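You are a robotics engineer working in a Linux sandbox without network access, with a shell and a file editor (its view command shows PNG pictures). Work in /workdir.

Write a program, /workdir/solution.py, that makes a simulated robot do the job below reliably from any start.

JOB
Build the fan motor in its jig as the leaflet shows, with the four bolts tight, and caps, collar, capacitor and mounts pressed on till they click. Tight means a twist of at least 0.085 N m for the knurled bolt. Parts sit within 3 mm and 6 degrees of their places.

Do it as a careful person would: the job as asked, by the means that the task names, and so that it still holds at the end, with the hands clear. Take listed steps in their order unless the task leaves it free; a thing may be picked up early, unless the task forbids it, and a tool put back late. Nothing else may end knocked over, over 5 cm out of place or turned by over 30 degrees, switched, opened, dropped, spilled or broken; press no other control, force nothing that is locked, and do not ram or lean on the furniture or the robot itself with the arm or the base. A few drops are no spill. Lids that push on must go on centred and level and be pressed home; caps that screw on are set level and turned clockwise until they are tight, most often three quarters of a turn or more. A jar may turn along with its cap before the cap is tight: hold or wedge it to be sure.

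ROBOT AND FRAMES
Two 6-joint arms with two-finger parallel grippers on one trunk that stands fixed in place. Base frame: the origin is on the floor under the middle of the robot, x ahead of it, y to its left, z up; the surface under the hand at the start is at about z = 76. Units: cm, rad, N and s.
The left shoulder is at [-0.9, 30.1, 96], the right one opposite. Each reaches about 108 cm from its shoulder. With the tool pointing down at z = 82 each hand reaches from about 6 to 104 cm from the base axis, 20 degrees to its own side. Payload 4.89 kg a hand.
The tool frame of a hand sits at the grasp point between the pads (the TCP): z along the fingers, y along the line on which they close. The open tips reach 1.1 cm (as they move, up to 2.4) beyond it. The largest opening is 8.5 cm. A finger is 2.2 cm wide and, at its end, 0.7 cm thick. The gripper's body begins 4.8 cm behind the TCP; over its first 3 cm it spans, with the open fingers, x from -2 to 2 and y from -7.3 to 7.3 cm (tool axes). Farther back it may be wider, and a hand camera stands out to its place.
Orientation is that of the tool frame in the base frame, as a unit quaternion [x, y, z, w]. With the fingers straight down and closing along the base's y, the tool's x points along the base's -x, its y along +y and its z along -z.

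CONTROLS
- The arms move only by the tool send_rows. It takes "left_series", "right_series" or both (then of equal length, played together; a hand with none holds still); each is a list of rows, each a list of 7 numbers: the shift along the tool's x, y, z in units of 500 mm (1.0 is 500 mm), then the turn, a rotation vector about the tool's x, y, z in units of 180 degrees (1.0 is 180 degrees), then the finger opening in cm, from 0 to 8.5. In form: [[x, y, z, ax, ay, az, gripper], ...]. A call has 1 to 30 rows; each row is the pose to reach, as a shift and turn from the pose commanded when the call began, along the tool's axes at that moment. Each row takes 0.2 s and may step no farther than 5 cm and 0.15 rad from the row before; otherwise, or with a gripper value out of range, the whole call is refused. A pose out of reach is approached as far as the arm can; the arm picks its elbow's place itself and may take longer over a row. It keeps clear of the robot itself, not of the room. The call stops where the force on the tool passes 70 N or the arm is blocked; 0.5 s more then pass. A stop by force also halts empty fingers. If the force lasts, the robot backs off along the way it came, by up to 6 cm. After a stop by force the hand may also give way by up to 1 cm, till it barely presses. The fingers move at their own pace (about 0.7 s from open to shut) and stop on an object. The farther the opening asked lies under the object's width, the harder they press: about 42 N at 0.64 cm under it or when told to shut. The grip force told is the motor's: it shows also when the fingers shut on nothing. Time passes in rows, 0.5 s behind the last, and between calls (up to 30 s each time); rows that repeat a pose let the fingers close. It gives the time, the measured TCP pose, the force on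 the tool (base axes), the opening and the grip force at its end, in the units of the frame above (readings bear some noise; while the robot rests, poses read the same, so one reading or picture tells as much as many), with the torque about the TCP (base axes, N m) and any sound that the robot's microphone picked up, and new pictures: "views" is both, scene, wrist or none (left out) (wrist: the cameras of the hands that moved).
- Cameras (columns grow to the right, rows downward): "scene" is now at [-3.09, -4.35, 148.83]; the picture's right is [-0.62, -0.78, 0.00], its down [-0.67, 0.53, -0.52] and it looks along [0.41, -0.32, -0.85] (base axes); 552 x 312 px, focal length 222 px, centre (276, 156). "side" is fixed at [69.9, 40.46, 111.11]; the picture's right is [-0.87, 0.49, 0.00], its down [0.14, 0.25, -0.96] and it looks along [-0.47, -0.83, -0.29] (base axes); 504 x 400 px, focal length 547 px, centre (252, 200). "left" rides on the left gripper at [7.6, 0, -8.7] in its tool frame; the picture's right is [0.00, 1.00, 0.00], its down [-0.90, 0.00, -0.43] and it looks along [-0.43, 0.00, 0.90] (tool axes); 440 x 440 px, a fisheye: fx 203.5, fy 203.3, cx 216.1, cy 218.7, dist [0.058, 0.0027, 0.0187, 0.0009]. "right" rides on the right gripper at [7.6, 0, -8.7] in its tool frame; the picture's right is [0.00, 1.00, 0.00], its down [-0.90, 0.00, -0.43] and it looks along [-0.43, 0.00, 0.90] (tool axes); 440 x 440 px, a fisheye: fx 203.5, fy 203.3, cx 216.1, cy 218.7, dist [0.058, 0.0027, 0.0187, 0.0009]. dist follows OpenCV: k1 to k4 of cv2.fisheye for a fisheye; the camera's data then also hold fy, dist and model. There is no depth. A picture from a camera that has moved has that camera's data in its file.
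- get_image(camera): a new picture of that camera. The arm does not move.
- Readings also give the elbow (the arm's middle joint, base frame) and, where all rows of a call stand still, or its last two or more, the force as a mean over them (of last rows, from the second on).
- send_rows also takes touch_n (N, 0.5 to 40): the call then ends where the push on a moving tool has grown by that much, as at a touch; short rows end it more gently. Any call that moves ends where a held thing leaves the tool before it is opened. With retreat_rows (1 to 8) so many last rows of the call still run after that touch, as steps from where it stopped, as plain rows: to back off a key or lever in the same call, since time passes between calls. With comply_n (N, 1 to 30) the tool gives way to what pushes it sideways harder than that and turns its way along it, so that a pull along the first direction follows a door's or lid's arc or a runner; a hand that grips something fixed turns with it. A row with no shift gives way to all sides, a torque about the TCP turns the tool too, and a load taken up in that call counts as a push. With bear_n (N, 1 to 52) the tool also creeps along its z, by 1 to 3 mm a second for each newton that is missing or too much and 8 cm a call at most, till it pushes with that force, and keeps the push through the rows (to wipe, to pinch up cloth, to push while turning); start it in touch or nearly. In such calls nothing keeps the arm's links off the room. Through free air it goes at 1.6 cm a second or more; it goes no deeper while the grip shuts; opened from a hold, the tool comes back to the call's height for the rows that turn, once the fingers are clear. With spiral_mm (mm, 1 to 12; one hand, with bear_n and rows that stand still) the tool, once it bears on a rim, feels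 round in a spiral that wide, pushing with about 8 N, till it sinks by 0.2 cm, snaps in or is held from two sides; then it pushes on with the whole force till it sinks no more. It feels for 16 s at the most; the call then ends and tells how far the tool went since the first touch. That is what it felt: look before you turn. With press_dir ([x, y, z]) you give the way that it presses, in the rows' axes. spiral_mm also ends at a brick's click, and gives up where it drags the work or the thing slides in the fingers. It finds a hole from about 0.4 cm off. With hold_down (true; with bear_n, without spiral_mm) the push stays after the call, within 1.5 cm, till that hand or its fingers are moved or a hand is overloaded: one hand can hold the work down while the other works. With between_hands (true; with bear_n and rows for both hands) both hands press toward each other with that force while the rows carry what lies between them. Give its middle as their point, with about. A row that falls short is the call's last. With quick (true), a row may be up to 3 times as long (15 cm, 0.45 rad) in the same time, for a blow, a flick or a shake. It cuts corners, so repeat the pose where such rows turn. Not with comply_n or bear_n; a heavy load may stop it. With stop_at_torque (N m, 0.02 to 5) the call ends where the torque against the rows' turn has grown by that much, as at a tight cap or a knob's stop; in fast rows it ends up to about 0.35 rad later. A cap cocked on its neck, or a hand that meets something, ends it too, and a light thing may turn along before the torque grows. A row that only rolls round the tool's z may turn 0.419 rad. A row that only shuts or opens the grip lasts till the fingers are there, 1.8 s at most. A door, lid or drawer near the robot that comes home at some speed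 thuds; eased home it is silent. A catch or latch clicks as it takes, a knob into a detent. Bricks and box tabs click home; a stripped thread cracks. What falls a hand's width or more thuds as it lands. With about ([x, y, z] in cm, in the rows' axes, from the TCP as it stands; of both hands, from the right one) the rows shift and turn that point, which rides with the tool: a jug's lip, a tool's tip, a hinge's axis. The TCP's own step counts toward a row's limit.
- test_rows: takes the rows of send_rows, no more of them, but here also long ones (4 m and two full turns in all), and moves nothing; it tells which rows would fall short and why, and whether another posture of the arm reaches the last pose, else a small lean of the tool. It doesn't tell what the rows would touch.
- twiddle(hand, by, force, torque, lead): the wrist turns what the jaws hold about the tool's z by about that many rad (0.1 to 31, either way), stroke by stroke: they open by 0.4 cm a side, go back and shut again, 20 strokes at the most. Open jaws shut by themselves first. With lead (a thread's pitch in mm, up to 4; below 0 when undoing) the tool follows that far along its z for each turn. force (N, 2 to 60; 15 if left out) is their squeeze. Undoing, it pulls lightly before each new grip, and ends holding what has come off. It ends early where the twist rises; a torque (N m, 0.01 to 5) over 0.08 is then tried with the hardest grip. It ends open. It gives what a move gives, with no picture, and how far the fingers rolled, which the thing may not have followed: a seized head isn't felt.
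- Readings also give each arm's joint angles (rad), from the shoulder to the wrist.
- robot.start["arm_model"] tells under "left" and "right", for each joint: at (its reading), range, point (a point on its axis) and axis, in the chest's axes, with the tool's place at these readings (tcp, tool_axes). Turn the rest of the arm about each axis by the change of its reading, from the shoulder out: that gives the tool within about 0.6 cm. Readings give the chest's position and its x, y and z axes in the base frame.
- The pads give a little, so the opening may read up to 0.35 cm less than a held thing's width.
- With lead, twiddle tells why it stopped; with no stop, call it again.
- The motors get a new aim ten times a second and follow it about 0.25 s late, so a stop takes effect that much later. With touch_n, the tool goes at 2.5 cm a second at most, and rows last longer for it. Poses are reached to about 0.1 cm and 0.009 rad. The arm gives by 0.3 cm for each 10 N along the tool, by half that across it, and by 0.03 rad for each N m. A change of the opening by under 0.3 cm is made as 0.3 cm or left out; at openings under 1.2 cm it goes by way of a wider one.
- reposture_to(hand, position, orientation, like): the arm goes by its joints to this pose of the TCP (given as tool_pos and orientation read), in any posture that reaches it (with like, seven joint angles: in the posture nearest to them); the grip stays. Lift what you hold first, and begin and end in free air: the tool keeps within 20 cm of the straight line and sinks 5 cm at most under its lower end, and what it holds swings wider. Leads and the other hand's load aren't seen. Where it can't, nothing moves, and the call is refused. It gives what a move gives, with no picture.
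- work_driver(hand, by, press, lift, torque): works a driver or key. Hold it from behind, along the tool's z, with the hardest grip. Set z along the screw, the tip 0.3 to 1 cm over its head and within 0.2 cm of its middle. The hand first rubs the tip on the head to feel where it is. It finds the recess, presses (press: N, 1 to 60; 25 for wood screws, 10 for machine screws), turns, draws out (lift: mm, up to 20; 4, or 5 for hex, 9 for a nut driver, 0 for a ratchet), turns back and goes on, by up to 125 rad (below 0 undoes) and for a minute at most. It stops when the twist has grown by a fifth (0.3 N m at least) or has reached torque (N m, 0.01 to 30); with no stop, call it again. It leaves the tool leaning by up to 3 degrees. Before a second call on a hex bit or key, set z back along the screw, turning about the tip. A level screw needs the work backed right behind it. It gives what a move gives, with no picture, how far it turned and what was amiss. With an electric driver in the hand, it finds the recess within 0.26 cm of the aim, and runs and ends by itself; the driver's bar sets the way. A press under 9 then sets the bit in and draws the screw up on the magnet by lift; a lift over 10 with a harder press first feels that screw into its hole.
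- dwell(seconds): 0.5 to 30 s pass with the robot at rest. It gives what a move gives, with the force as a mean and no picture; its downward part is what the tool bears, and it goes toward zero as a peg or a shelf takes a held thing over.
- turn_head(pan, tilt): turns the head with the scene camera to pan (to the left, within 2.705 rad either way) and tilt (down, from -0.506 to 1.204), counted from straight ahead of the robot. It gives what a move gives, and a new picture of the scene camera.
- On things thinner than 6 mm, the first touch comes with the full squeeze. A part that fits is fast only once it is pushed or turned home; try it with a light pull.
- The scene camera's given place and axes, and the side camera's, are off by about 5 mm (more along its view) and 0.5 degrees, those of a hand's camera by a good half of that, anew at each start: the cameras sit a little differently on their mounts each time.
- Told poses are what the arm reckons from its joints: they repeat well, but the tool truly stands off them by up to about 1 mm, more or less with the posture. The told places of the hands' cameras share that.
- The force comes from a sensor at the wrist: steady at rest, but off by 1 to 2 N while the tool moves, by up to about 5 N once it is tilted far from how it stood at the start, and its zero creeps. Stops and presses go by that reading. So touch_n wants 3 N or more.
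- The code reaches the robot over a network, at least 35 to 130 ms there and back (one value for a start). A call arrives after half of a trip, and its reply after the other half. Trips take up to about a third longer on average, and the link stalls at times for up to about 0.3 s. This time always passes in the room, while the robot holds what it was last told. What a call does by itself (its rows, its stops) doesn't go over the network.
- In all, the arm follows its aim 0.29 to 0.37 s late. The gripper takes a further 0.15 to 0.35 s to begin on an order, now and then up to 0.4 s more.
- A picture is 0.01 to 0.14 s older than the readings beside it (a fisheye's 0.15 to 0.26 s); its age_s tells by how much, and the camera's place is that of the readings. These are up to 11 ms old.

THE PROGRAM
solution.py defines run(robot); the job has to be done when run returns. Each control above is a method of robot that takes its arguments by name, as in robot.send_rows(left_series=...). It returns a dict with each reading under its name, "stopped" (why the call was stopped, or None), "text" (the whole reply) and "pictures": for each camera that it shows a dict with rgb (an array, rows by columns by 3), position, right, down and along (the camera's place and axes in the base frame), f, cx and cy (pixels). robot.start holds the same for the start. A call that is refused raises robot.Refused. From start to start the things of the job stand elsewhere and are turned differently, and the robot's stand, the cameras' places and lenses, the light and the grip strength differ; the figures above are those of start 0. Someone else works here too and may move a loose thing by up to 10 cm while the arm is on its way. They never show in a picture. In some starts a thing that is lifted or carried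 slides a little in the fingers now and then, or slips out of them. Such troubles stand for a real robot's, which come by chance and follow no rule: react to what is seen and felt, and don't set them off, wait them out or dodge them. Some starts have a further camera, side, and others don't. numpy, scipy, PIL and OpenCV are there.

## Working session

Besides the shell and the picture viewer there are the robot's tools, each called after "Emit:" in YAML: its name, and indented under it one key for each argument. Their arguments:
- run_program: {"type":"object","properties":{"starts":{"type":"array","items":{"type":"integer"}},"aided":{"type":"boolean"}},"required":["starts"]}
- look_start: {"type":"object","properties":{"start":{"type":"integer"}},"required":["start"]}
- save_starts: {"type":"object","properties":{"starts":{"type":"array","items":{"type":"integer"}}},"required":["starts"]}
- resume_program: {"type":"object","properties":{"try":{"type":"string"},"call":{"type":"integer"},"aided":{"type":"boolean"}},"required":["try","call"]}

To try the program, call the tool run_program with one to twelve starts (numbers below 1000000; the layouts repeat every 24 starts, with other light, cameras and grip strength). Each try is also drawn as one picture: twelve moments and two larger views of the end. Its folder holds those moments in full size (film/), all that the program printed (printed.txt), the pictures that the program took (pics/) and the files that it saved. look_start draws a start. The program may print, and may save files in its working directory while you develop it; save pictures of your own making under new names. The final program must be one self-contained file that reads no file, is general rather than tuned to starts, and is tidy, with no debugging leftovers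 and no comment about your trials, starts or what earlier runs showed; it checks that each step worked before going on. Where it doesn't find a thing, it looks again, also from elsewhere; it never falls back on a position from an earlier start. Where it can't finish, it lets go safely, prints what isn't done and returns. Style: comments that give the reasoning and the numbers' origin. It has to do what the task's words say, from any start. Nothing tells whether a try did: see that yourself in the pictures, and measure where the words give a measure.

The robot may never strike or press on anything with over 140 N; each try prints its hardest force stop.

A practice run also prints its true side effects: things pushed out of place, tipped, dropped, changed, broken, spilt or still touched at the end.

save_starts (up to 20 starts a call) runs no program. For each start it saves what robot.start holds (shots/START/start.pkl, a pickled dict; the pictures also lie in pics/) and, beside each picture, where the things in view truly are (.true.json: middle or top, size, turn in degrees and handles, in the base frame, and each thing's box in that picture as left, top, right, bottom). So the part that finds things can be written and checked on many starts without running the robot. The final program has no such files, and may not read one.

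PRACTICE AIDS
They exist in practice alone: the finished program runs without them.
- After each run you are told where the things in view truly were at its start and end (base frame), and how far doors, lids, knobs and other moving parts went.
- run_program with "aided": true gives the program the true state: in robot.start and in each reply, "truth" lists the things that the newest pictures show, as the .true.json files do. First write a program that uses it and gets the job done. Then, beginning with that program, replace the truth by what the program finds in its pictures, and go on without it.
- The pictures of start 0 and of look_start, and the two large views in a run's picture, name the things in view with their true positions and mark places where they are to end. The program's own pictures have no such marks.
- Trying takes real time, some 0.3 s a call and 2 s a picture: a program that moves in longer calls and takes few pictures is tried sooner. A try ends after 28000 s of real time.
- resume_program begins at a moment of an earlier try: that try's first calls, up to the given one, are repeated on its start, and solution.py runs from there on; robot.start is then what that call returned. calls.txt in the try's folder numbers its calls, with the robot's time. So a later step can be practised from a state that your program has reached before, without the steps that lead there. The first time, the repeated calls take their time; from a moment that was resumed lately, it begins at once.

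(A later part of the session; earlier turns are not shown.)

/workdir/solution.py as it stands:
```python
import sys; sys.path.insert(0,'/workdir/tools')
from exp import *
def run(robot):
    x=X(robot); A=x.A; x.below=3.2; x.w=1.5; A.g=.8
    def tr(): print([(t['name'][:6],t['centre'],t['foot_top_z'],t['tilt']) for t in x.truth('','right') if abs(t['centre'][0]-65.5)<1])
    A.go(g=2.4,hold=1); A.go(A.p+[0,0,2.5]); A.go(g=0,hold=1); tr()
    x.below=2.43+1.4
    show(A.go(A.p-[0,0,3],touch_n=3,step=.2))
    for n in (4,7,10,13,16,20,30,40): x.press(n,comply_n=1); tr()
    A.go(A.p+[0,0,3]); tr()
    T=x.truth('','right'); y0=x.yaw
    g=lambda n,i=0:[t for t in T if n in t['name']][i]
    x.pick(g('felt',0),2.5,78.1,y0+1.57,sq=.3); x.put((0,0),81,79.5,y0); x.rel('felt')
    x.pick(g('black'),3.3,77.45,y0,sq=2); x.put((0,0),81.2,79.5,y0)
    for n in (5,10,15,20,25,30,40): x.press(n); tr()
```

View /workdir/tmp/m.png

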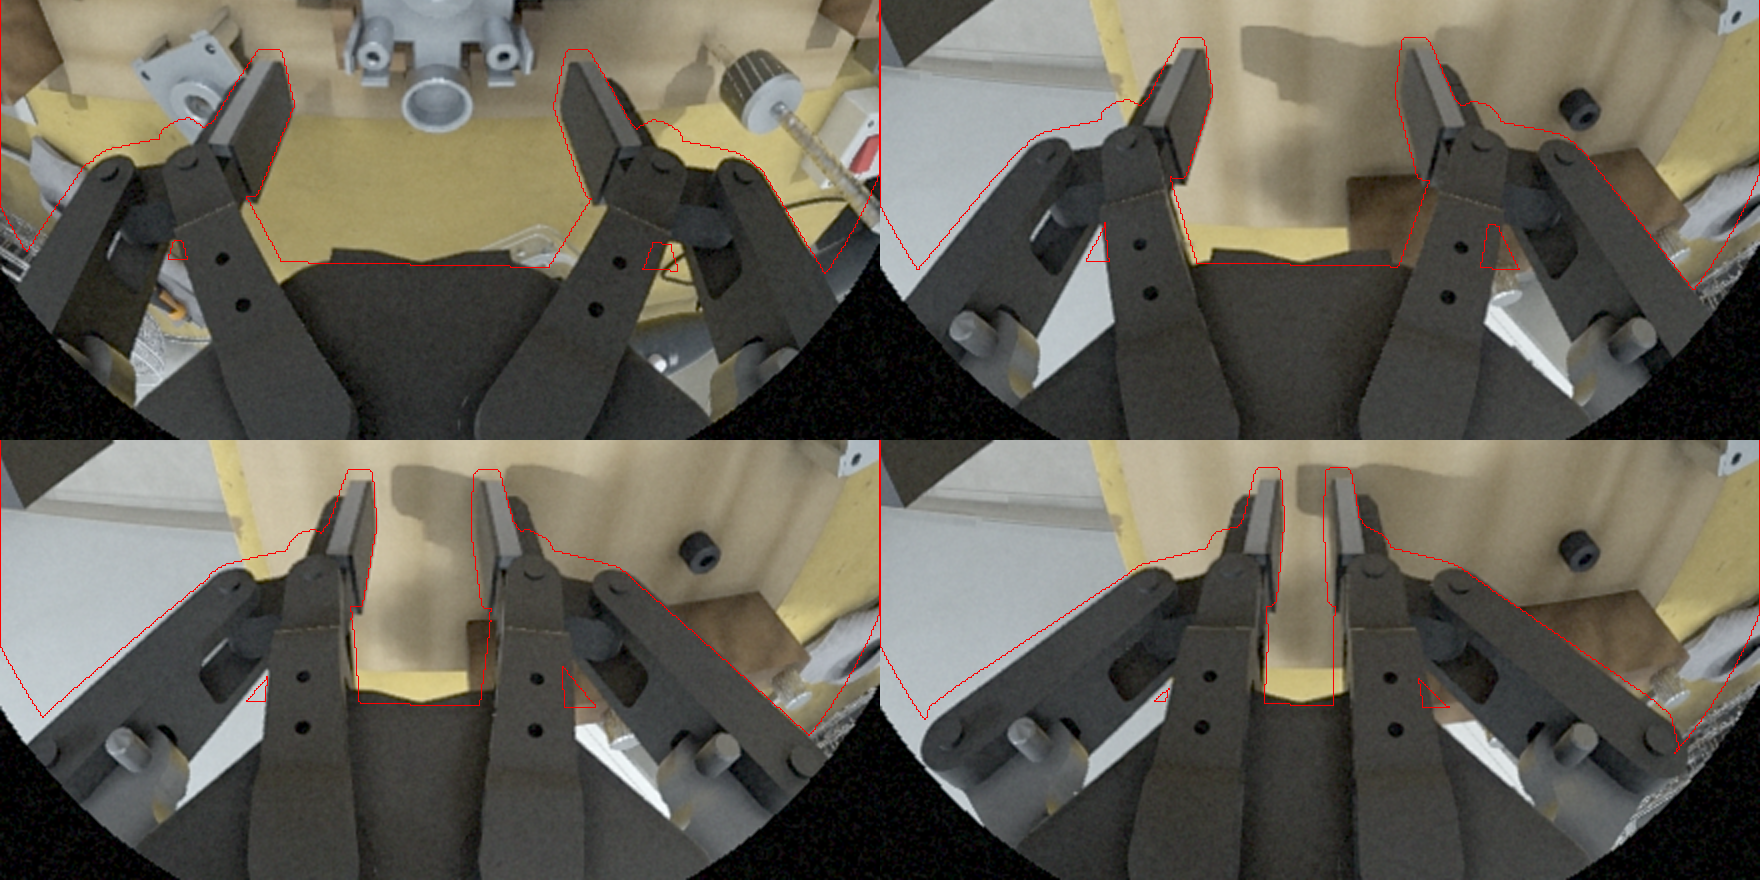

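```bash
cd /workdir && ls && ls src tools && wc -l src/* tools/*.py && cat src/10_base.py
```

```text
pics
runs
shots
solution.py
src
start0
tmp
tools
src:
10_base.py
20_arm.py
30_view.py

tools:
__pycache__
ba.py
build.py
cam.py
exp.py
meas.py
mont.py
mot.py
sol.py
truth0.py
  160 src/10_base.py
  248 src/20_arm.py
   66 src/30_view.py
   37 tools/ba.py
    5 tools/build.py
   37 tools/cam.py
   29 tools/exp.py
   26 tools/meas.py
   16 tools/mont.py
   46 tools/mot.py
  478 tools/sol.py
   12 tools/truth0.py
 1160 total
"""Builds the fan motor in its jig, in the order of the leaflet.

Lengths are in cm, angles in rad, forces in N. Unless said otherwise, places are in the bench
frame: the origin is on the board's top under the motor's axis, x points to the back of the bench
(towards the capacitor's cup), y to the left along the board, z up. The sizes of the parts and of
the bench's fixtures were measured in hand-camera pictures and by touch. Where the bench stands and
where the parts lie is found anew in the pictures of each run.
"""
import itertools
from dataclasses import dataclass

import cv2
import numpy as np
from scipy.optimize import least_squares
from scipy.spatial.transform import Rotation

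X, Y, UP = np.eye(3)
DOWNWARD = np.diag([-1.0, 1.0, -1.0])  # tool axes with the fingers straight down


class Trouble(Exception):
    """A step did not go as planned; looking again and repeating it may help."""


# --------------------------------------------------------------------------------------------------
# Geometry
# --------------------------------------------------------------------------------------------------

def length(v):
    return np.sqrt(np.sum(np.square(v), axis=-1))


def unit(v):
    return v / (length(v)[..., None] + 1e-12)


def turn(axis, angle=1.0):
    """Rotation matrices about the axes by the angles (both may be arrays)."""
    vector = np.asarray(axis, float) * np.asarray(angle, float)[..., None]
    return Rotation.from_rotvec(vector.reshape(-1, 3)).as_matrix().reshape(vector.shape + (3,))


def rotation_vector(matrix):
    return Rotation.from_matrix(matrix).as_rotvec()


def tilt_to(axis):
    """The shortest rotations that bring UP onto the unit axes."""
    hinge = unit(np.cross(UP, axis) + 1e-7 * X)
    return turn(hinge, np.arccos(np.clip(axis[..., 2], -1, 1)))


def heading(angle):
    angle = np.asarray(angle, float)
    return np.stack([np.cos(angle), np.sin(angle), 0 * angle], -1)


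def grid(*values):
    """All combinations of the values, one in each row."""
    return np.stack(np.meshgrid(*values, indexing='ij'), -1).reshape(-1, len(values)).astype(float)


class Solid:
    """A box, or a cylinder along its own z, that the hands keep clear of."""

    def __init__(self, centre, half, axes=np.eye(3), is_round=False):
        self.centre, self.half = np.array(centre, float), np.array(half, float)
        self.axes, self.is_round = axes, is_round

    def placed(self, centre, axes):
        return Solid(centre + axes @ self.centre, self.half, axes @ self.axes, self.is_round)

    def distance(self, points):
        """Signed distance from the surface, below zero inside."""
        local = np.abs((points - self.centre) @ self.axes)
        if self.is_round:
            over = [np.hypot(local[..., 0], local[..., 1]) - self.half[0],
                    local[..., 2] - self.half[2]]
        else:
            over = [local[..., i] - self.half[i] for i in range(3)]
        outside = np.sqrt(sum(np.maximum(o, 0) ** 2 for o in over))
        return outside + np.minimum(np.maximum.reduce(over), 0)

    def corners(self):
        if self.is_round:
            rim = heading(np.arange(12) * np.pi / 6)
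            local = np.vstack([rim - UP, rim + UP])
        else:
            local = grid((-1, 0, 1), (-1, 0, 1), (-1, 1))
        return self.centre + (local * self.half) @ self.axes.T


def box(xs, ys, zs):
    limits = np.array([xs, ys, zs], float)
    return Solid(limits.mean(1), np.ptp(limits, axis=1) / 2)


def post(x, y, radius, z0, z1):
    return Solid((x, y, (z0 + z1) / 2), (radius, radius, (z1 - z0) / 2), is_round=True)


def gaps(points, radii, solids, enough=3.0):
    """For each row of balls, the least gap to any of the solids, capped at enough."""
    least = np.full(len(points), enough)
    middle = points.mean(1)
    spread = (length(points - middle[:, None]) + radii).max(1)
    for solid in solids:
        near = solid.distance(middle) - spread < least
        if near.any():
            least[near] = np.minimum(least[near], (solid.distance(points[near]) - radii).min(1))
    return least


# --------------------------------------------------------------------------------------------------
# The bench
# --------------------------------------------------------------------------------------------------

TABLE_Z = -1.2                 # the board is 1.2 thick
ROUGH_BOARD_Z = 76 - TABLE_Z   # base frame, from the stated height of the bench; then felt
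BOARD = box((-18.5, 9.5), (-29, 29), (-9, 0))
TABLE = box((-20.5, 65), (-85, 48), (-30, TABLE_Z))
LABEL = box((-17.6, -15.8), (-5, 5), (-1, 0))
RACK = box((-9.7, 6.7), (-26.5, -24.5), (-1, 4.6))
STAND = box((0.3, 3.7), (23.3, 26.7), (-1, 3.2))     # the block with a hole for the rotor
SOCKET = box((10.5, 19.5), (32.8, 50), (-2, 3.6))
JIG = [box((-4.4, 4.4), (-4.4, 4.4), (-1, 2.5)), box((-1.2, 1.2), (-6.6, 6.6), (-1, 2.0)),
       box((4, 7.4), (-1.3, 1.3), (-1, 2.0))]

BOLT_HOLES = grid((-2.45, 2.45), (-2.45, 2.45))
STUDS = grid((0,), (-5.35, 5.35))
CUP = (5.8, 0)
BOSS_TOP, POST_TOP, CUP_TOP, EAR_TOP, STUD_TOP = 2.6, 4.2, 3.2, 2.0, 2.9
REAR_BRACKET = ([post(0, 0, 1.65, 1, BOSS_TOP), post(*CUP, 1.55, 1, CUP_TOP)]
                + [post(x, y, 0.3, 1, STUD_TOP) for x, y in STUDS]
                + [post(x, y, 0.6, 1, POST_TOP) for x, y in BOLT_HOLES]
                # Two guide tabs at each corner centre the stator.
                + [box((3.15, 3.45), (side * 1.9, side * 3.0), (1, 4.8)).placed(0, turn(UP, angle))
                   for side in (-1, 1) for angle in np.arange(4) * np.pi / 2])

RACK_HOLES = grid((-8.25, -3.75, 0.75, 5.25), (-25.5,))
FELT_PEGS = grid((-8.5,), (12.5, 18.5))
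WASHER_PEGS = grid((-12,), (5.5,))
PEG_SHOULDER = 0.8
PEGS = ([post(x, y, 1.0, -1, 1.2) for x, y in FELT_PEGS]
        + [post(x, y, 0.7, -1, 1.2) for x, y in WASHER_PEGS])

# The leaflet leans back by 30 degrees; its easel fills the space behind it.
LEAFLET = Solid((-0.3, -53.5, 10.0), (5.2, 21.8, 16.3), turn(UP, -0.26) @ turn(Y, 0.524))
CLUTTER = [LEAFLET, SOCKET,
           box((22, 42), (1, 20), (-2, 3)),       # tray of knobs
           box((16, 60), (-80, -25), (-2, 10)),   # rag and fan guard
           box((34, 60), (-25, 50), (-2, 19)),    # fan column
           box((16, 60), (50, 75), (-20, 32))]    # fan foot
FIXTURES = [BOARD, TABLE, RACK, STAND] + JIG + REAR_BRACKET + PEGS + CLUTTER


def ground(points):
    """Height of the board or the bench top under the points."""
    on_board = np.all(np.abs(points[..., :2] - BOARD.centre[:2]) < BOARD.half[:2], axis=-1)
    return np.where(on_board, 0.0, TABLE_Z)
```

```bash
cd /workdir && cat src/20_arm.py src/30_view.py tools/build.py
```

```text
# --------------------------------------------------------------------------------------------------
# The arms and grippers
# --------------------------------------------------------------------------------------------------

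# Link lengths as robot.start["arm_model"] gives them; the left arm mirrors the right one.
SHOULDER = np.array([6.0, -42.0, 96.0])
SIDE_OFFSET, WRIST_LINK, TOOL_LENGTH = 13.4, 10.0, 24.2
STRETCH_MAX = 81.62   # shoulder to wrist: 42.5 + 39.2, less a little so that the elbow stays bent
STRETCH_MIN = 17.5    # at 15.6 the forearm meets the upper arm
ROLL_MAX = 2.95       # the last joint ends at 3.05
TRUNK = [box((-6, 18), (-57, 57), (70, 81)),   # base frame: the beam and the arms' feet
         post(6, -42, 8.5, 78, 104), post(6, 42, 8.5, 78, 104)]
GIVE = 0.032          # cm for each N along the tool

CAMERA_PLACE = np.array([7.6, 0.0, -8.7])   # tool frame
WIDE_OPEN = 8.5
PAD_HALF_WIDTH, PAD_LENGTH = 1.1, 3.75


def tip_depth(opening):
    """How far the fingertips reach beyond the TCP: they swing on links 5.75 long."""
    return np.sqrt(5.75 ** 2 - (opening / 2 - 0.55) ** 2) - 3.3


def gripper_pieces(opening):
    """The gripper as convex pieces, each a cloud of ball centres (tool frame) with one radius."""
    inner, tip = opening / 2, tip_depth(opening)

    def slab(half_width, start, end, spacing):
        across = np.linspace(-half_width, half_width, int(2 * half_width / spacing) + 2)
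        along = np.linspace(start, end, int(length(np.subtract(end, start)) / spacing) + 2)
        return np.array([(x, y, z) for x in across for y, z in along])

    finger = [(np.vstack([slab(1.0, (inner + 0.1, tip - 0.1), (inner + 0.1, tip - 3.6), 0.7),
                          slab(1.0, (inner + 0.63, tip - 0.1), (inner + 0.63, tip - 3.6), 0.55)]),
               0.1),
              (slab(0.3, (inner + 0.4, tip - 1.5), (inner + 1.0, tip - 3.3), 0.6), 0.4),
              (slab(0.8, (inner + 0.8, tip - 4.3), (inner + 2.55, tip - 5.1), 0.8), 0.65),
              (slab(1.4, (inner + 0.75, tip - 4.45), (1.35, -7.7), 1.0), 0.6),
              (slab(0.7, (inner + 2.45, tip - 5.4), (5.6 + 0.15 * inner, -6.2 - 0.5 * inner), 1.0),
               0.85)]
    pieces = [(points * [1, side, 1], radius) for points, radius in finger for side in (-1, 1)]
    return pieces + [(grid((-2.2, 0, 2.2), (-2.8, 0, 2.8), (-8.1, -11)), 1.7)]


def gripper_balls(opening):
    """Centres and radii of balls that cover the gripper, its mount and its camera."""
    pieces = gripper_pieces(opening) + [
        (grid((0,), (0,), (-14, -18)), 5.2), (grid((0,), (0,), (-TOOL_LENGTH,)), 7.0),
        (np.array([CAMERA_PLACE + (0.5, 0, -1.0), (6, 0, -12)]), 2.6)]
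    return (np.vstack([points for points, _ in pieces]),
            np.concatenate([np.full(len(points), radius) for points, radius in pieces]))


class Hand:
    """One arm with its gripper and camera. A pose is a TCP position and a matrix of tool axes."""

    def __init__(self, robot, name):
        self.robot, self.name = robot, name
        self.mirror = np.array([1.0, 1.0 if name == 'right' else -1.0, 1.0])
        self.reply = robot.start
        self.sounds = []
        # Each arm is off by its own millimetre, so each keeps its own idea of the bench frame.
        self.origin, self.axes = np.zeros(3), np.eye(3)
        self.camera_error = np.zeros(6)   # shift and turn of the camera on its mount
        self.aim = self.base_pose()       # the commanded pose, from which rows are counted
        self.asked_opening = WIDE_OPEN

    # Readings

    def reading(self, key):
        return np.array(self.reply[f'{self.name}_{key}'], float)

    def base_pose(self):
        return self.reading('tool_pos'), Rotation.from_quat(self.reading('orientation')).as_matrix()

    def to_base(self, position, axes):
        return position @ self.axes.T + self.origin, self.axes @ axes

    def to_bench(self, position, axes):
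        return (position - self.origin) @ self.axes, self.axes.T @ axes

    def pose(self):
        return self.to_bench(*self.base_pose())

    def aimed_pose(self):
        return self.to_bench(*self.aim)

    def opening(self):
        return float(np.clip(self.reading('grip_width'), 0, WIDE_OPEN))

    def force(self):
        mean = self.reply.get(f'{self.name}_mean force')
        return (self.reading('force') if mean is None else np.array(mean)) @ self.axes

    # Kinematics

    def outward(self, position):
        """The level direction from this arm's shoulder to the position."""
        shoulder = (SHOULDER * self.mirror - self.origin) @ self.axes
        return unit((position - shoulder) * [1, 1, 0])

    def posture(self, position, axes):
        """Shoulder pan, the wrist's distance and height in the arm's plane, pitch, swing, roll."""
        position, axes = self.to_base(position, axes)
        axes = axes * np.outer(self.mirror, self.mirror)
        wrist = position * self.mirror - TOOL_LENGTH * axes[..., 2] - SHOULDER
        radius = np.maximum(length(wrist[..., :2]), SIDE_OFFSET)
        pan = np.arctan2(wrist[..., 1], wrist[..., 0]) - np.arcsin(SIDE_OFFSET / radius)
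        rest = turn(UP, -pan) @ axes @ DOWNWARD
        pitch = np.arctan2(rest[..., 0, 2], rest[..., 2, 2])
        return np.stack([pan, np.sqrt(radius ** 2 - SIDE_OFFSET ** 2) - WRIST_LINK * np.cos(pitch),
                         wrist[..., 2] + WRIST_LINK * np.sin(pitch), pitch,
                         -np.arcsin(np.clip(rest[..., 1, 2], -1, 1)),
                         np.arctan2(rest[..., 1, 0], rest[..., 1, 1])], -1)

    def pose_of(self, posture):
        pan, out, up, pitch, swing, roll = np.moveaxis(posture, -1, 0)
        axes = turn(UP, pan) @ turn(Y, pitch) @ turn(X, swing) @ turn(UP, roll) @ DOWNWARD
        wrist = (heading(pan) * (out + WRIST_LINK * np.cos(pitch))[..., None]
                 + heading(pan + np.pi / 2) * SIDE_OFFSET
                 + UP * (up - WRIST_LINK * np.sin(pitch))[..., None])
        position = (SHOULDER + wrist + TOOL_LENGTH * axes[..., 2]) * self.mirror
        return self.to_bench(position, axes * np.outer(self.mirror, self.mirror))

    def reaches(self, position, axes, spare=0.0):
        _, out, up, pitch, swing, roll = np.moveaxis(self.posture(position, axes), -1, 0)
        stretch = np.hypot(out, up)
        # The limits on pitch and swing keep the wrist well away from its singular posture.
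        return ((stretch < STRETCH_MAX - spare) & (stretch > STRETCH_MIN + spare) & (out > 11)
                & (np.abs(roll) < ROLL_MAX) & (np.abs(swing) < 1.1) & (np.abs(pitch) < 1.4))

    def clearance(self, positions, axes, opening, solids, load=(), enough=3.0):
        """For each pose, the least gap between the solids and the hand, its wrist and its load."""
        solids = solids + [s.placed(-self.origin @ self.axes, self.axes.T) for s in TRUNK]
        axes = np.broadcast_to(axes, (len(positions), 3, 3))
        centres, radii = gripper_balls(opening)
        pads = radii < 0.5
        groups = [(centres[pads], radii[pads]), (centres[~pads], radii[~pads])]
        groups += [(solid.corners(), 0.0) for solid in load]
        found = [gaps(positions[:, None] + points @ axes.transpose(0, 2, 1), sizes, solids, enough)
                 for points, sizes in groups]
        # The wrist's two housings (radius 6) stand beside the tool, at the forearm's end.
        pan, out, up = self.posture(positions, axes)[:, :3].T
        joint = SHOULDER + heading(pan) * out[:, None] + UP * up[:, None]
        housings = np.stack([joint, joint + SIDE_OFFSET * heading(pan + np.pi / 2)], 1)
        found.append(gaps((housings * self.mirror - self.origin) @ self.axes, 8.0, solids, enough))
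        return np.min(found, axis=0)

    # Motion

    def call(self, control, **arguments):
        """Uses a control. Returns why it stopped, or an empty text."""
        try:
            self.reply = getattr(self.robot, control)(**arguments)
        except self.robot.Refused as refusal:
            raise Trouble(f'{control} was refused: {refusal}') from refusal
        if 'heard' in self.reply:
            self.sounds.append(str(self.reply['heard']))
        return self.reply['stopped'] or ('out of reach' * ('out of reach' in self.reply['text']))

    def send(self, positions, axes, rest=0, **options):
        """Goes through the poses, a row each, and rests. Returns whether a touch ended the move."""
        axes = np.broadcast_to(axes, (len(positions), 3, 3))
        poses = [self.to_base(p, a) for p, a in zip(positions, axes)]
        poses += poses[-1:] * rest
        for first in range(0, len(poses), 30):
            chunk, (start, start_axes) = poses[first:first + 30], self.aim
            rows = [np.r_[(p - start) @ start_axes / 50, rotation_vector(start_axes.T @ a) / np.pi,
                          self.asked_opening].tolist() for p, a in chunk]
            stop = self.call('send_rows', **{f'{self.name}_series': rows}, **options)
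            position, measured_axes = self.base_pose()
            if stop:
                self.aim = position, measured_axes
                if 'as was asked' in stop:
                    return True
                raise Trouble(stop)
            self.aim = chunk[-1]
            if length(self.force()) < 2.5:
                # In free air the readings scatter round the commanded pose; leaning on them a
                # little keeps the reckoning from drifting.
                error = rotation_vector(measured_axes @ self.aim[1].T)
                self.aim = (self.aim[0] + 0.4 * (position - self.aim[0]),
                            turn(error, 0.4) @ self.aim[1])
        return False

    def line(self, position, axes=None, step=3.0, rest=0, touch=None):
        """A straight move. With touch it ends at that force and returns whether it did."""
        start, start_axes = self.aimed_pose()
        twist = rotation_vector((start_axes if axes is None else axes) @ start_axes.T)
        count = int(max(length(position - start) / step, length(twist) / 0.13)) + 1
        shares = np.arange(1, count + 1) / count
        return self.send(start + np.outer(shares, position - start),
                         turn(twist, shares) @ start_axes, rest,
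                         **({'touch_n': touch} if touch else {}))

    def shift(self, by, **options):
        return self.line(self.aimed_pose()[0] + by, **options)

    def grip(self, opening):
        """Sets the fingers and returns the opening that they reach."""
        self.asked_opening = float(np.clip(opening, 0, WIDE_OPEN))
        self.shift(0.0, rest=1)
        return self.opening()

    def route(self, position, axes, height):
        """Poses that rise to the height, cross over and come down, all of them within reach."""
        start, start_axes = self.aimed_pose()
        shares = np.linspace(0, 1, 60)
        # Blending the postures keeps each joint within its range.
        postures = np.linspace(self.posture(start, start_axes), self.posture(position, axes), 60)
        way, way_axes = self.pose_of(postures)
        way[:, 2] = np.maximum(start[2] + shares * (position[2] - start[2]), height)
        way = np.vstack([np.linspace(start, way[0], 30), way, np.linspace(way[-1], position, 30)])
        way_axes = np.concatenate([[start_axes] * 30, way_axes, [axes] * 30])
        postures = self.posture(way, way_axes)
        limits = [np.sqrt(np.maximum(stretch ** 2 - postures[:, 2] ** 2, 0))
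                  for stretch in (STRETCH_MIN, STRETCH_MAX)]
        postures[:, 1] = np.clip(postures[:, 1], *limits)
        way, way_axes = self.pose_of(postures)
        # Resample evenly, in thirds of a row of at most 4 cm and 0.13 rad.
        twists = length(rotation_vector(way_axes[1:] @ way_axes[:-1].transpose(0, 2, 1)))
        rows = np.r_[0, np.cumsum(np.maximum(length(np.diff(way, axis=0)) / 4, twists / 0.13))]
        marks = np.linspace(0, rows[-1], 3 * (int(rows[-1]) + 1) + 1)
        return self.pose_of(np.stack([np.interp(marks, rows, c) for c in postures.T], -1))

    def travel(self, position, axes, solids, load=()):
        """Goes to a pose by the lowest route that keeps well clear of the solids."""
        lowest = min(position[2], self.aimed_pose()[0][2])
        for wanted in (2.0, 0.7):
            for height in lowest + np.r_[0:12:2, 12:45:4]:
                way, way_axes = self.route(position, axes, height)
                gap = self.clearance(way, way_axes, self.opening(), solids, load, wanted)
                # Near its ends a route cannot be freer than the ends themselves.
                needed = np.minimum(gap[0] + 0.3 * np.maximum(length(way - way[0]) - 5, 0),
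                                    gap[-1] + 0.3 * np.maximum(length(way - way[-1]) - 5, 0))
                if np.all(gap > np.minimum(needed, wanted) - 0.25):
                    self.send(way[3::3], way_axes[3::3], rest=2)
                    return
        raise Trouble('no free route')

    def park(self, solids):
        """Folds the arm up high in front of its own shoulder, out of the other arm's way."""
        self.travel(*self.to_bench(np.array([33.0, -54, 120]) * self.mirror, DOWNWARD), solids)

    def picture(self):
        data = self.robot.get_image(camera=self.name)['pictures'][self.name]
        return View(data, self, self.opening())
# --------------------------------------------------------------------------------------------------
# Pictures
# --------------------------------------------------------------------------------------------------

CAMERA_AXES = np.array([[0, 1, 0], [-0.9026, 0, -0.4305], [-0.4305, 0, 0.9026]])   # tool frame


def sample(image, pixels):
    """The image's values at the (column, row) pixels; zero outside it."""
    flat = np.ascontiguousarray(pixels, np.float32).reshape(-1, pixels.shape[-2], 2)
    values = cv2.remap(image, flat, None, cv2.INTER_LINEAR)
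    return values.reshape(pixels.shape[:-1] + image.shape[2:])


class View:
    """A picture with its camera. Given a hand, it works in that hand's bench frame."""

    def __init__(self, data, hand=None, opening=WIDE_OPEN):
        self.data, self.opening = data, opening
        # In logarithms, light and colour cast become offsets; the 12 tames the grain of dark parts.
        self.colour = np.log(np.asarray(data['rgb'], np.float32) + 12)
        if hand is None:
            self.mount(np.zeros(6), np.zeros(3), np.eye(3))
        else:
            self.mount(hand.camera_error, hand.origin, hand.axes)

    def mount(self, error, origin, axes):
        """Places the camera, given its error on the mount and the bench frame."""
        told = np.array([self.data[key] for key in ('right', 'down', 'along')], float) @ axes
        told_position = (np.array(self.data['position'], float) - origin) @ axes
        self.position = told_position + error[:3] @ told
        self.axes = turn(error[3:]) @ told
        self.tool_axes = told.T @ CAMERA_AXES
        self.tool_position = told_position - self.tool_axes @ CAMERA_PLACE
        self.maps = {}

    def project(self, points):
        local = (points - self.position).astype(np.float32) @ self.axes.T.astype(np.float32)
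        x, y, z = local[..., 0], local[..., 1], local[..., 2]
        if self.data.get('model') == 'fisheye':
            radius = np.sqrt(x * x + y * y) + 1e-9
            angle = np.arctan2(radius, z)
            k1, k2, k3, k4 = map(float, self.data['dist'])
            square = angle * angle
            scale = angle * (1 + square * (k1 + square * (k2 + square * (k3 + square * k4)))) / radius
        else:
            scale = 1 / np.maximum(z, 1e-3)
        fx, fy = float(self.data['f']), float(self.data.get('fy', self.data['f']))
        return np.stack([float(self.data['cx']) + fx * scale * x,
                         float(self.data['cy']) + fy * scale * y], -1)

    def free(self):
        """1 where the picture shows the room, 0 on the hand's own gripper and outside the lens."""
        if 'free' not in self.maps:
            free = np.ones(self.colour.shape[:2], np.uint8)
            if self.data.get('model') == 'fisheye':
                rows, columns = np.indices(free.shape)
                free[np.hypot(columns - self.data['cx'], rows - self.data['cy']) > 240] = 0
                bulge = unit(grid((-1, 0, 1), (-1, 0, 1), (-1, 0, 1)))
                for points, radius in gripper_pieces(self.opening):
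                    skin = (points[:, None] + radius * bulge).reshape(-1, 3)
                    pixels = self.project(self.tool_position + skin @ self.tool_axes.T)
                    hull = cv2.convexHull(np.round(np.clip(pixels, -999, 999)).astype(np.int32))
                    cv2.fillConvexPoly(free, hull, 0)
            self.maps['free'] = free.astype(np.float32)
        return self.maps['free']
import glob,sys
src='\n\n'.join(open(f).read() for f in sorted(glob.glob('/workdir/src/[0-9]*.py')))
open('/workdir/tools/sol.py','w').write(src)
if len(sys.argv)>1:
    open('/workdir/solution.py','w').write(src+('' if sys.argv[1]=='final' else '\n\n'+open(sys.argv[1]).read()))
```

```bash
cd /workdir && cat tools/exp.py tools/cam.py tools/mont.py tools/truth0.py tools/mot.py
```

```text
from mot import *
def ext(w): return 1.1+np.sqrt(5.75**2-(w/2-.55)**2)-4.4
def show(r,h='right',tag=''):
    extra=[l[:150] for l in r['text'].split('\n') if not l.startswith(('left_','right_','chest','time','head',h+' joints','stopped in'))]
    print('  ',tag,r[h+'_tool_pos'],'F',r[h+'_force'],'w',r[h+'_grip_width'],r[h+'_gripper_force'],'STOP' if r['stopped'] else '',*extra)
class X:
    def __init__(s,robot,J=None):
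        s.r=robot; s.A=Arm(robot,'right'); s.B=Arm(robot,'left'); s.yaw=np.pi/4
        s.Rj=Rot.from_euler('z',s.yaw).as_matrix(); s.J=np.array([82.4,-14.5,0])+s.Rj@[1.5,25.5,0]
    def W(s,x,y,z): return s.J+s.Rj@[x,y,z]
    def truth(s,name,cam='scene'):
        return [t for t in s.r.get_image(camera=cam)['truth'] if name in t['name']]
    def rep(s,name):
        for t in s.truth(name,'right'):
            q=s.Rj.T@(t['centre']-s.J)
            if np.hypot(*q[:2])<7: print('   TRUE',t['name'],q.round(2),t['foot_top_z'],t['tilt'],t['yaw'],t['size'])
        s.B.pic()
    def pick(s,t,w,tip,yaw,sq=0.7,H=98):
        A=s.A; c=t['centre']; print('pick',t['name'],c)
        A.go([*A.p[:2],H]); A.go([c[0],c[1],H],down(yaw),g=min(8.5,w+1.2)); A.go([c[0],c[1],tip+ext(w)],hold=2); A.pic()
        show(A.go(g=max(0,w-sq),hold=2),tag='grip'); A.pic(); show(A.go([c[0],c[1],H],hold=3),tag='lift')
        s.below=tip+ext(w)-t['foot_top_z'][0]; s.w=w
    def put(s,xy,z0,z1,yaw,H=98,n=5):
        A=s.A; A.go(s.W(*xy,H),down(yaw)); A.go(s.W(*xy,z0+s.below),hold=2); A.pic(); s.B.pic()
        r=A.go(s.W(*xy,z1+s.below),step=0.25,touch_n=n); show(r,tag='put foot %.2f'%(r['right_tool_pos'][2]-s.below)); return r
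    def press(s,n,**k):
        r=s.A.go(hold=8,bear_n=n,**k); s.A.p,s.A.R=s.A.meas(); s.A.p[2]-=0.032*r['right_force'][2]; show(r,tag='press %g foot %.2f'%(n,r['right_tool_pos'][2]-s.below))
    def rel(s,name):
        A=s.A; A.go(A.meas()[0]); A.go(g=min(8.5,s.w+0.8),hold=1); A.go(A.p+[0,0,3],hold=2); s.rep(name)
import numpy as np, cv2, json, pickle
class Cam:
    def __init__(s,p):
        s.rgb=p.get('rgb'); s.pos=np.array(p['position'],float)
        s.R=np.array([p['right'],p['down'],p['along']],float)
        s.f=p['f']; s.fy=p.get('fy',p['f']); s.cx=p['cx']; s.cy=p['cy']
        s.k=np.array(p['dist']) if p.get('model')=='fisheye' else None
    def proj(s,P):
        q=(np.asarray(P,float)-s.pos)@s.R.T
        if s.k is None:
            return np.stack([s.cx+s.f*q[...,0]/q[...,2], s.cy+s.fy*q[...,1]/q[...,2]],-1)
        r=np.hypot(q[...,0],q[...,1])+1e-12; t=np.arctan2(r,q[...,2]); t2=t*t; k=s.k
        d=t*(1+t2*(k[0]+t2*(k[1]+t2*(k[2]+t2*k[3]))))/r
        return np.stack([s.cx+s.f*d*q[...,0], s.cy+s.fy*d*q[...,1]],-1)
    def ray(s,uv):
        uv=np.asarray(uv,float); x=(uv[...,0]-s.cx)/s.f; y=(uv[...,1]-s.cy)/s.fy
        if s.k is None:
            d=np.stack([x,y,np.ones_like(x)],-1)
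        else:
            rd=np.hypot(x,y)+1e-12; t=rd.copy(); k=s.k
            for _ in range(8):
                t2=t*t
                t=t-(t*(1+t2*(k[0]+t2*(k[1]+t2*(k[2]+t2*k[3]))))-rd)/(1+t2*(3*k[0]+t2*(5*k[1]+t2*(7*k[2]+9*t2*k[3]))))
            d=np.stack([np.sin(t)*x/rd,np.sin(t)*y/rd,np.cos(t)],-1)
        d=d@s.R
        return d/np.linalg.norm(d,axis=-1,keepdims=True)
    def on_z(s,uv,z):
        d=s.ray(uv); return s.pos+d*((z-s.pos[2])/d[...,2])[...,None]
def load(path):
    p=json.load(open(path.replace('.png','.json'))); p['rgb']=cv2.imread(path)[:,:,::-1].copy(); return Cam(p)
def start(s):
    return pickle.load(open(f'/workdir/shots/{s}/start.pkl','rb'))
def tri(rays):
    A=np.zeros((3,3)); b=np.zeros(3)
    for o,d in rays:
        M=np.eye(3)-np.outer(d,d); A+=M; b+=M@o
    return np.linalg.solve(A,b)
import sys,cv2,numpy as np,glob
def mont(ims,n,out='/workdir/tmp/m.png'):
    h=max(i.shape[0] for i in ims); w=max(i.shape[1] for i in ims)
    ims=[cv2.copyMakeBorder(i,0,h-i.shape[0],0,w-i.shape[1],0) for i in ims]
    while len(ims)%n: ims.append(np.zeros_like(ims[0]))
    cv2.imwrite(out,np.vstack([np.hstack(ims[i:i+n]) for i in range(0,len(ims),n)]))
if __name__=='__main__':
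    n=int(sys.argv[1]); sc=float(sys.argv[2]); crop=None; fs=sys.argv[3:]
    if ',' in fs[0] and not fs[0].endswith('png'): crop=list(map(int,fs[0].split(','))); fs=fs[1:]
    ims=[]
    for f in fs:
        im=cv2.imread(f)
        if crop: im=im[crop[1]:crop[3],crop[0]:crop[2]]
        im=cv2.resize(im,None,fx=sc,fy=sc,interpolation=cv2.INTER_CUBIC if sc>1 else cv2.INTER_AREA)
        cv2.putText(im,f.split('/')[-1][:-4],(3,14),0,0.45,(0,255,255),1); ims.append(im)
    mont(ims,n)
import pickle, numpy as np, cv2, json,glob,sys
def things(s):
    T={}
    for f in glob.glob(f'/workdir/shots/{s}/pics/*.true.json'):
        for t in json.load(open(f))['things']:
            T[(t['name'],tuple(t['centre']))]=t
    return T
if __name__=='__main__':
  for s in map(int,sys.argv[1:]):
    T=things(s)
    d=pickle.load(open(f'shots/{s}/start.pkl','rb'))
    print(s,list(d['pictures']),d['pictures']['scene']['position'],d['left_tool_pos'],d['pictures']['left']['f'],' '.join('%s(%.1f,%.1f,%.1f%s)'%(t['name'][:5],*t['centre'][:2],t['foot_top_z'][0],'' if t['tilt']==0 else ' T%d'%t['tilt']) for k,t in sorted(T.items()) ))
import numpy as np, math
from scipy.spatial.transform import Rotation as Rot
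from cam import *
def down(yaw=0.,pitch=0.,roll=0.):
    return Rot.from_euler('z',yaw).as_matrix()@np.diag([-1.,1,-1])@Rot.from_euler('y',pitch).as_matrix()@Rot.from_euler('x',roll).as_matrix()
CP=np.array([7.6,0,-8.7]); CA=np.array([-0.43,0,0.903])
class Arm:
    def __init__(s,robot,h):
        s.r=robot; s.h=h; s.last=robot.start
        if h+'_tool_pos' not in s.last: s.last=robot.dwell(seconds=0.5)
        s.p,s.R=s.meas(); s.g=min(8.5,s.last[h+'_grip_width'])
    def meas(s):
        return np.array(s.last[s.h+'_tool_pos']),Rot.from_quat(s.last[s.h+'_orientation']).as_matrix()
    def go(s,p=None,R=None,g=None,step=4.,hold=0,**kw):
        p=s.p if p is None else np.array(p,float); R=s.R if R is None else R
        if g is not None: s.g=g
        while True:
            d=s.R.T@(p-s.p); w=Rot.from_matrix(s.R.T@R).as_rotvec()
            n=max(1,math.ceil(np.linalg.norm(d)/step),math.ceil(np.linalg.norm(w)/0.14))
            m=min(n,30-hold)
            rows=[[*(d*i/n/50),*(w*i/n/np.pi),s.g] for i in range(1,m+1)]
            rows+=rows[-1:]*hold
            s.last=s.r.send_rows(**{s.h+'_series':[[float(x) for x in r] for r in rows]},**kw)
            if s.last['stopped']:
                print('stopped',s.last['stopped']); s.p,s.R=s.meas(); return s.last
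            s.p=s.p+s.R@d*m/n; s.R=s.R@Rot.from_rotvec(w*m/n).as_matrix()
            if m==n: return s.last
    def err(s):
        p,R=s.meas(); return (p-s.p).round(2),Rot.from_matrix(R@s.R.T).as_rotvec().round(3)
    def pic(s):
        return Cam(s.r.get_image(camera=s.h)['pictures'][s.h])
    def look(s,P,R,dist,ang=0.):
        a=np.arctan2(CA[0],CA[2])+ang
        v=np.array([np.sin(a),0,np.cos(a)])
        s.go(np.array(P)-R@(CP+v*dist),R,hold=2); print(s.err()); return s.pic()
def ik(h,p,R):
    sg=1. if h=='right' else -1.
    M=np.diag([1,sg,1.]); R=M@R@M; W=M@np.asarray(p,float)-24.2*R[:,2]-[6,-42,96]
    r=np.hypot(W[0],W[1]); q1=np.arctan2(W[1],W[0])-np.arcsin(13.4/r); x=np.sqrt(r*r-13.4**2)
    Q=Rot.from_euler('z',-q1).as_matrix()@R@np.diag([-1.,1,-1])
    phi,a,b=Rot.from_matrix(Q).as_euler('YXZ')
    x-=10*np.cos(phi); z=W[2]+10*np.sin(phi); L=np.hypot(x,z)
    c=(L*L-42.5**2-39.2**2)/(2*42.5*39.2)
    if abs(c)>1: return None
    q4=np.arccos(c); q2=np.arctan2(x,z)-np.arctan2(39.2*np.sin(q4),42.5+39.2*c)
    return np.array([q1,q2,0,q4,q2+q4-phi,np.pi/2-a,-b])
```

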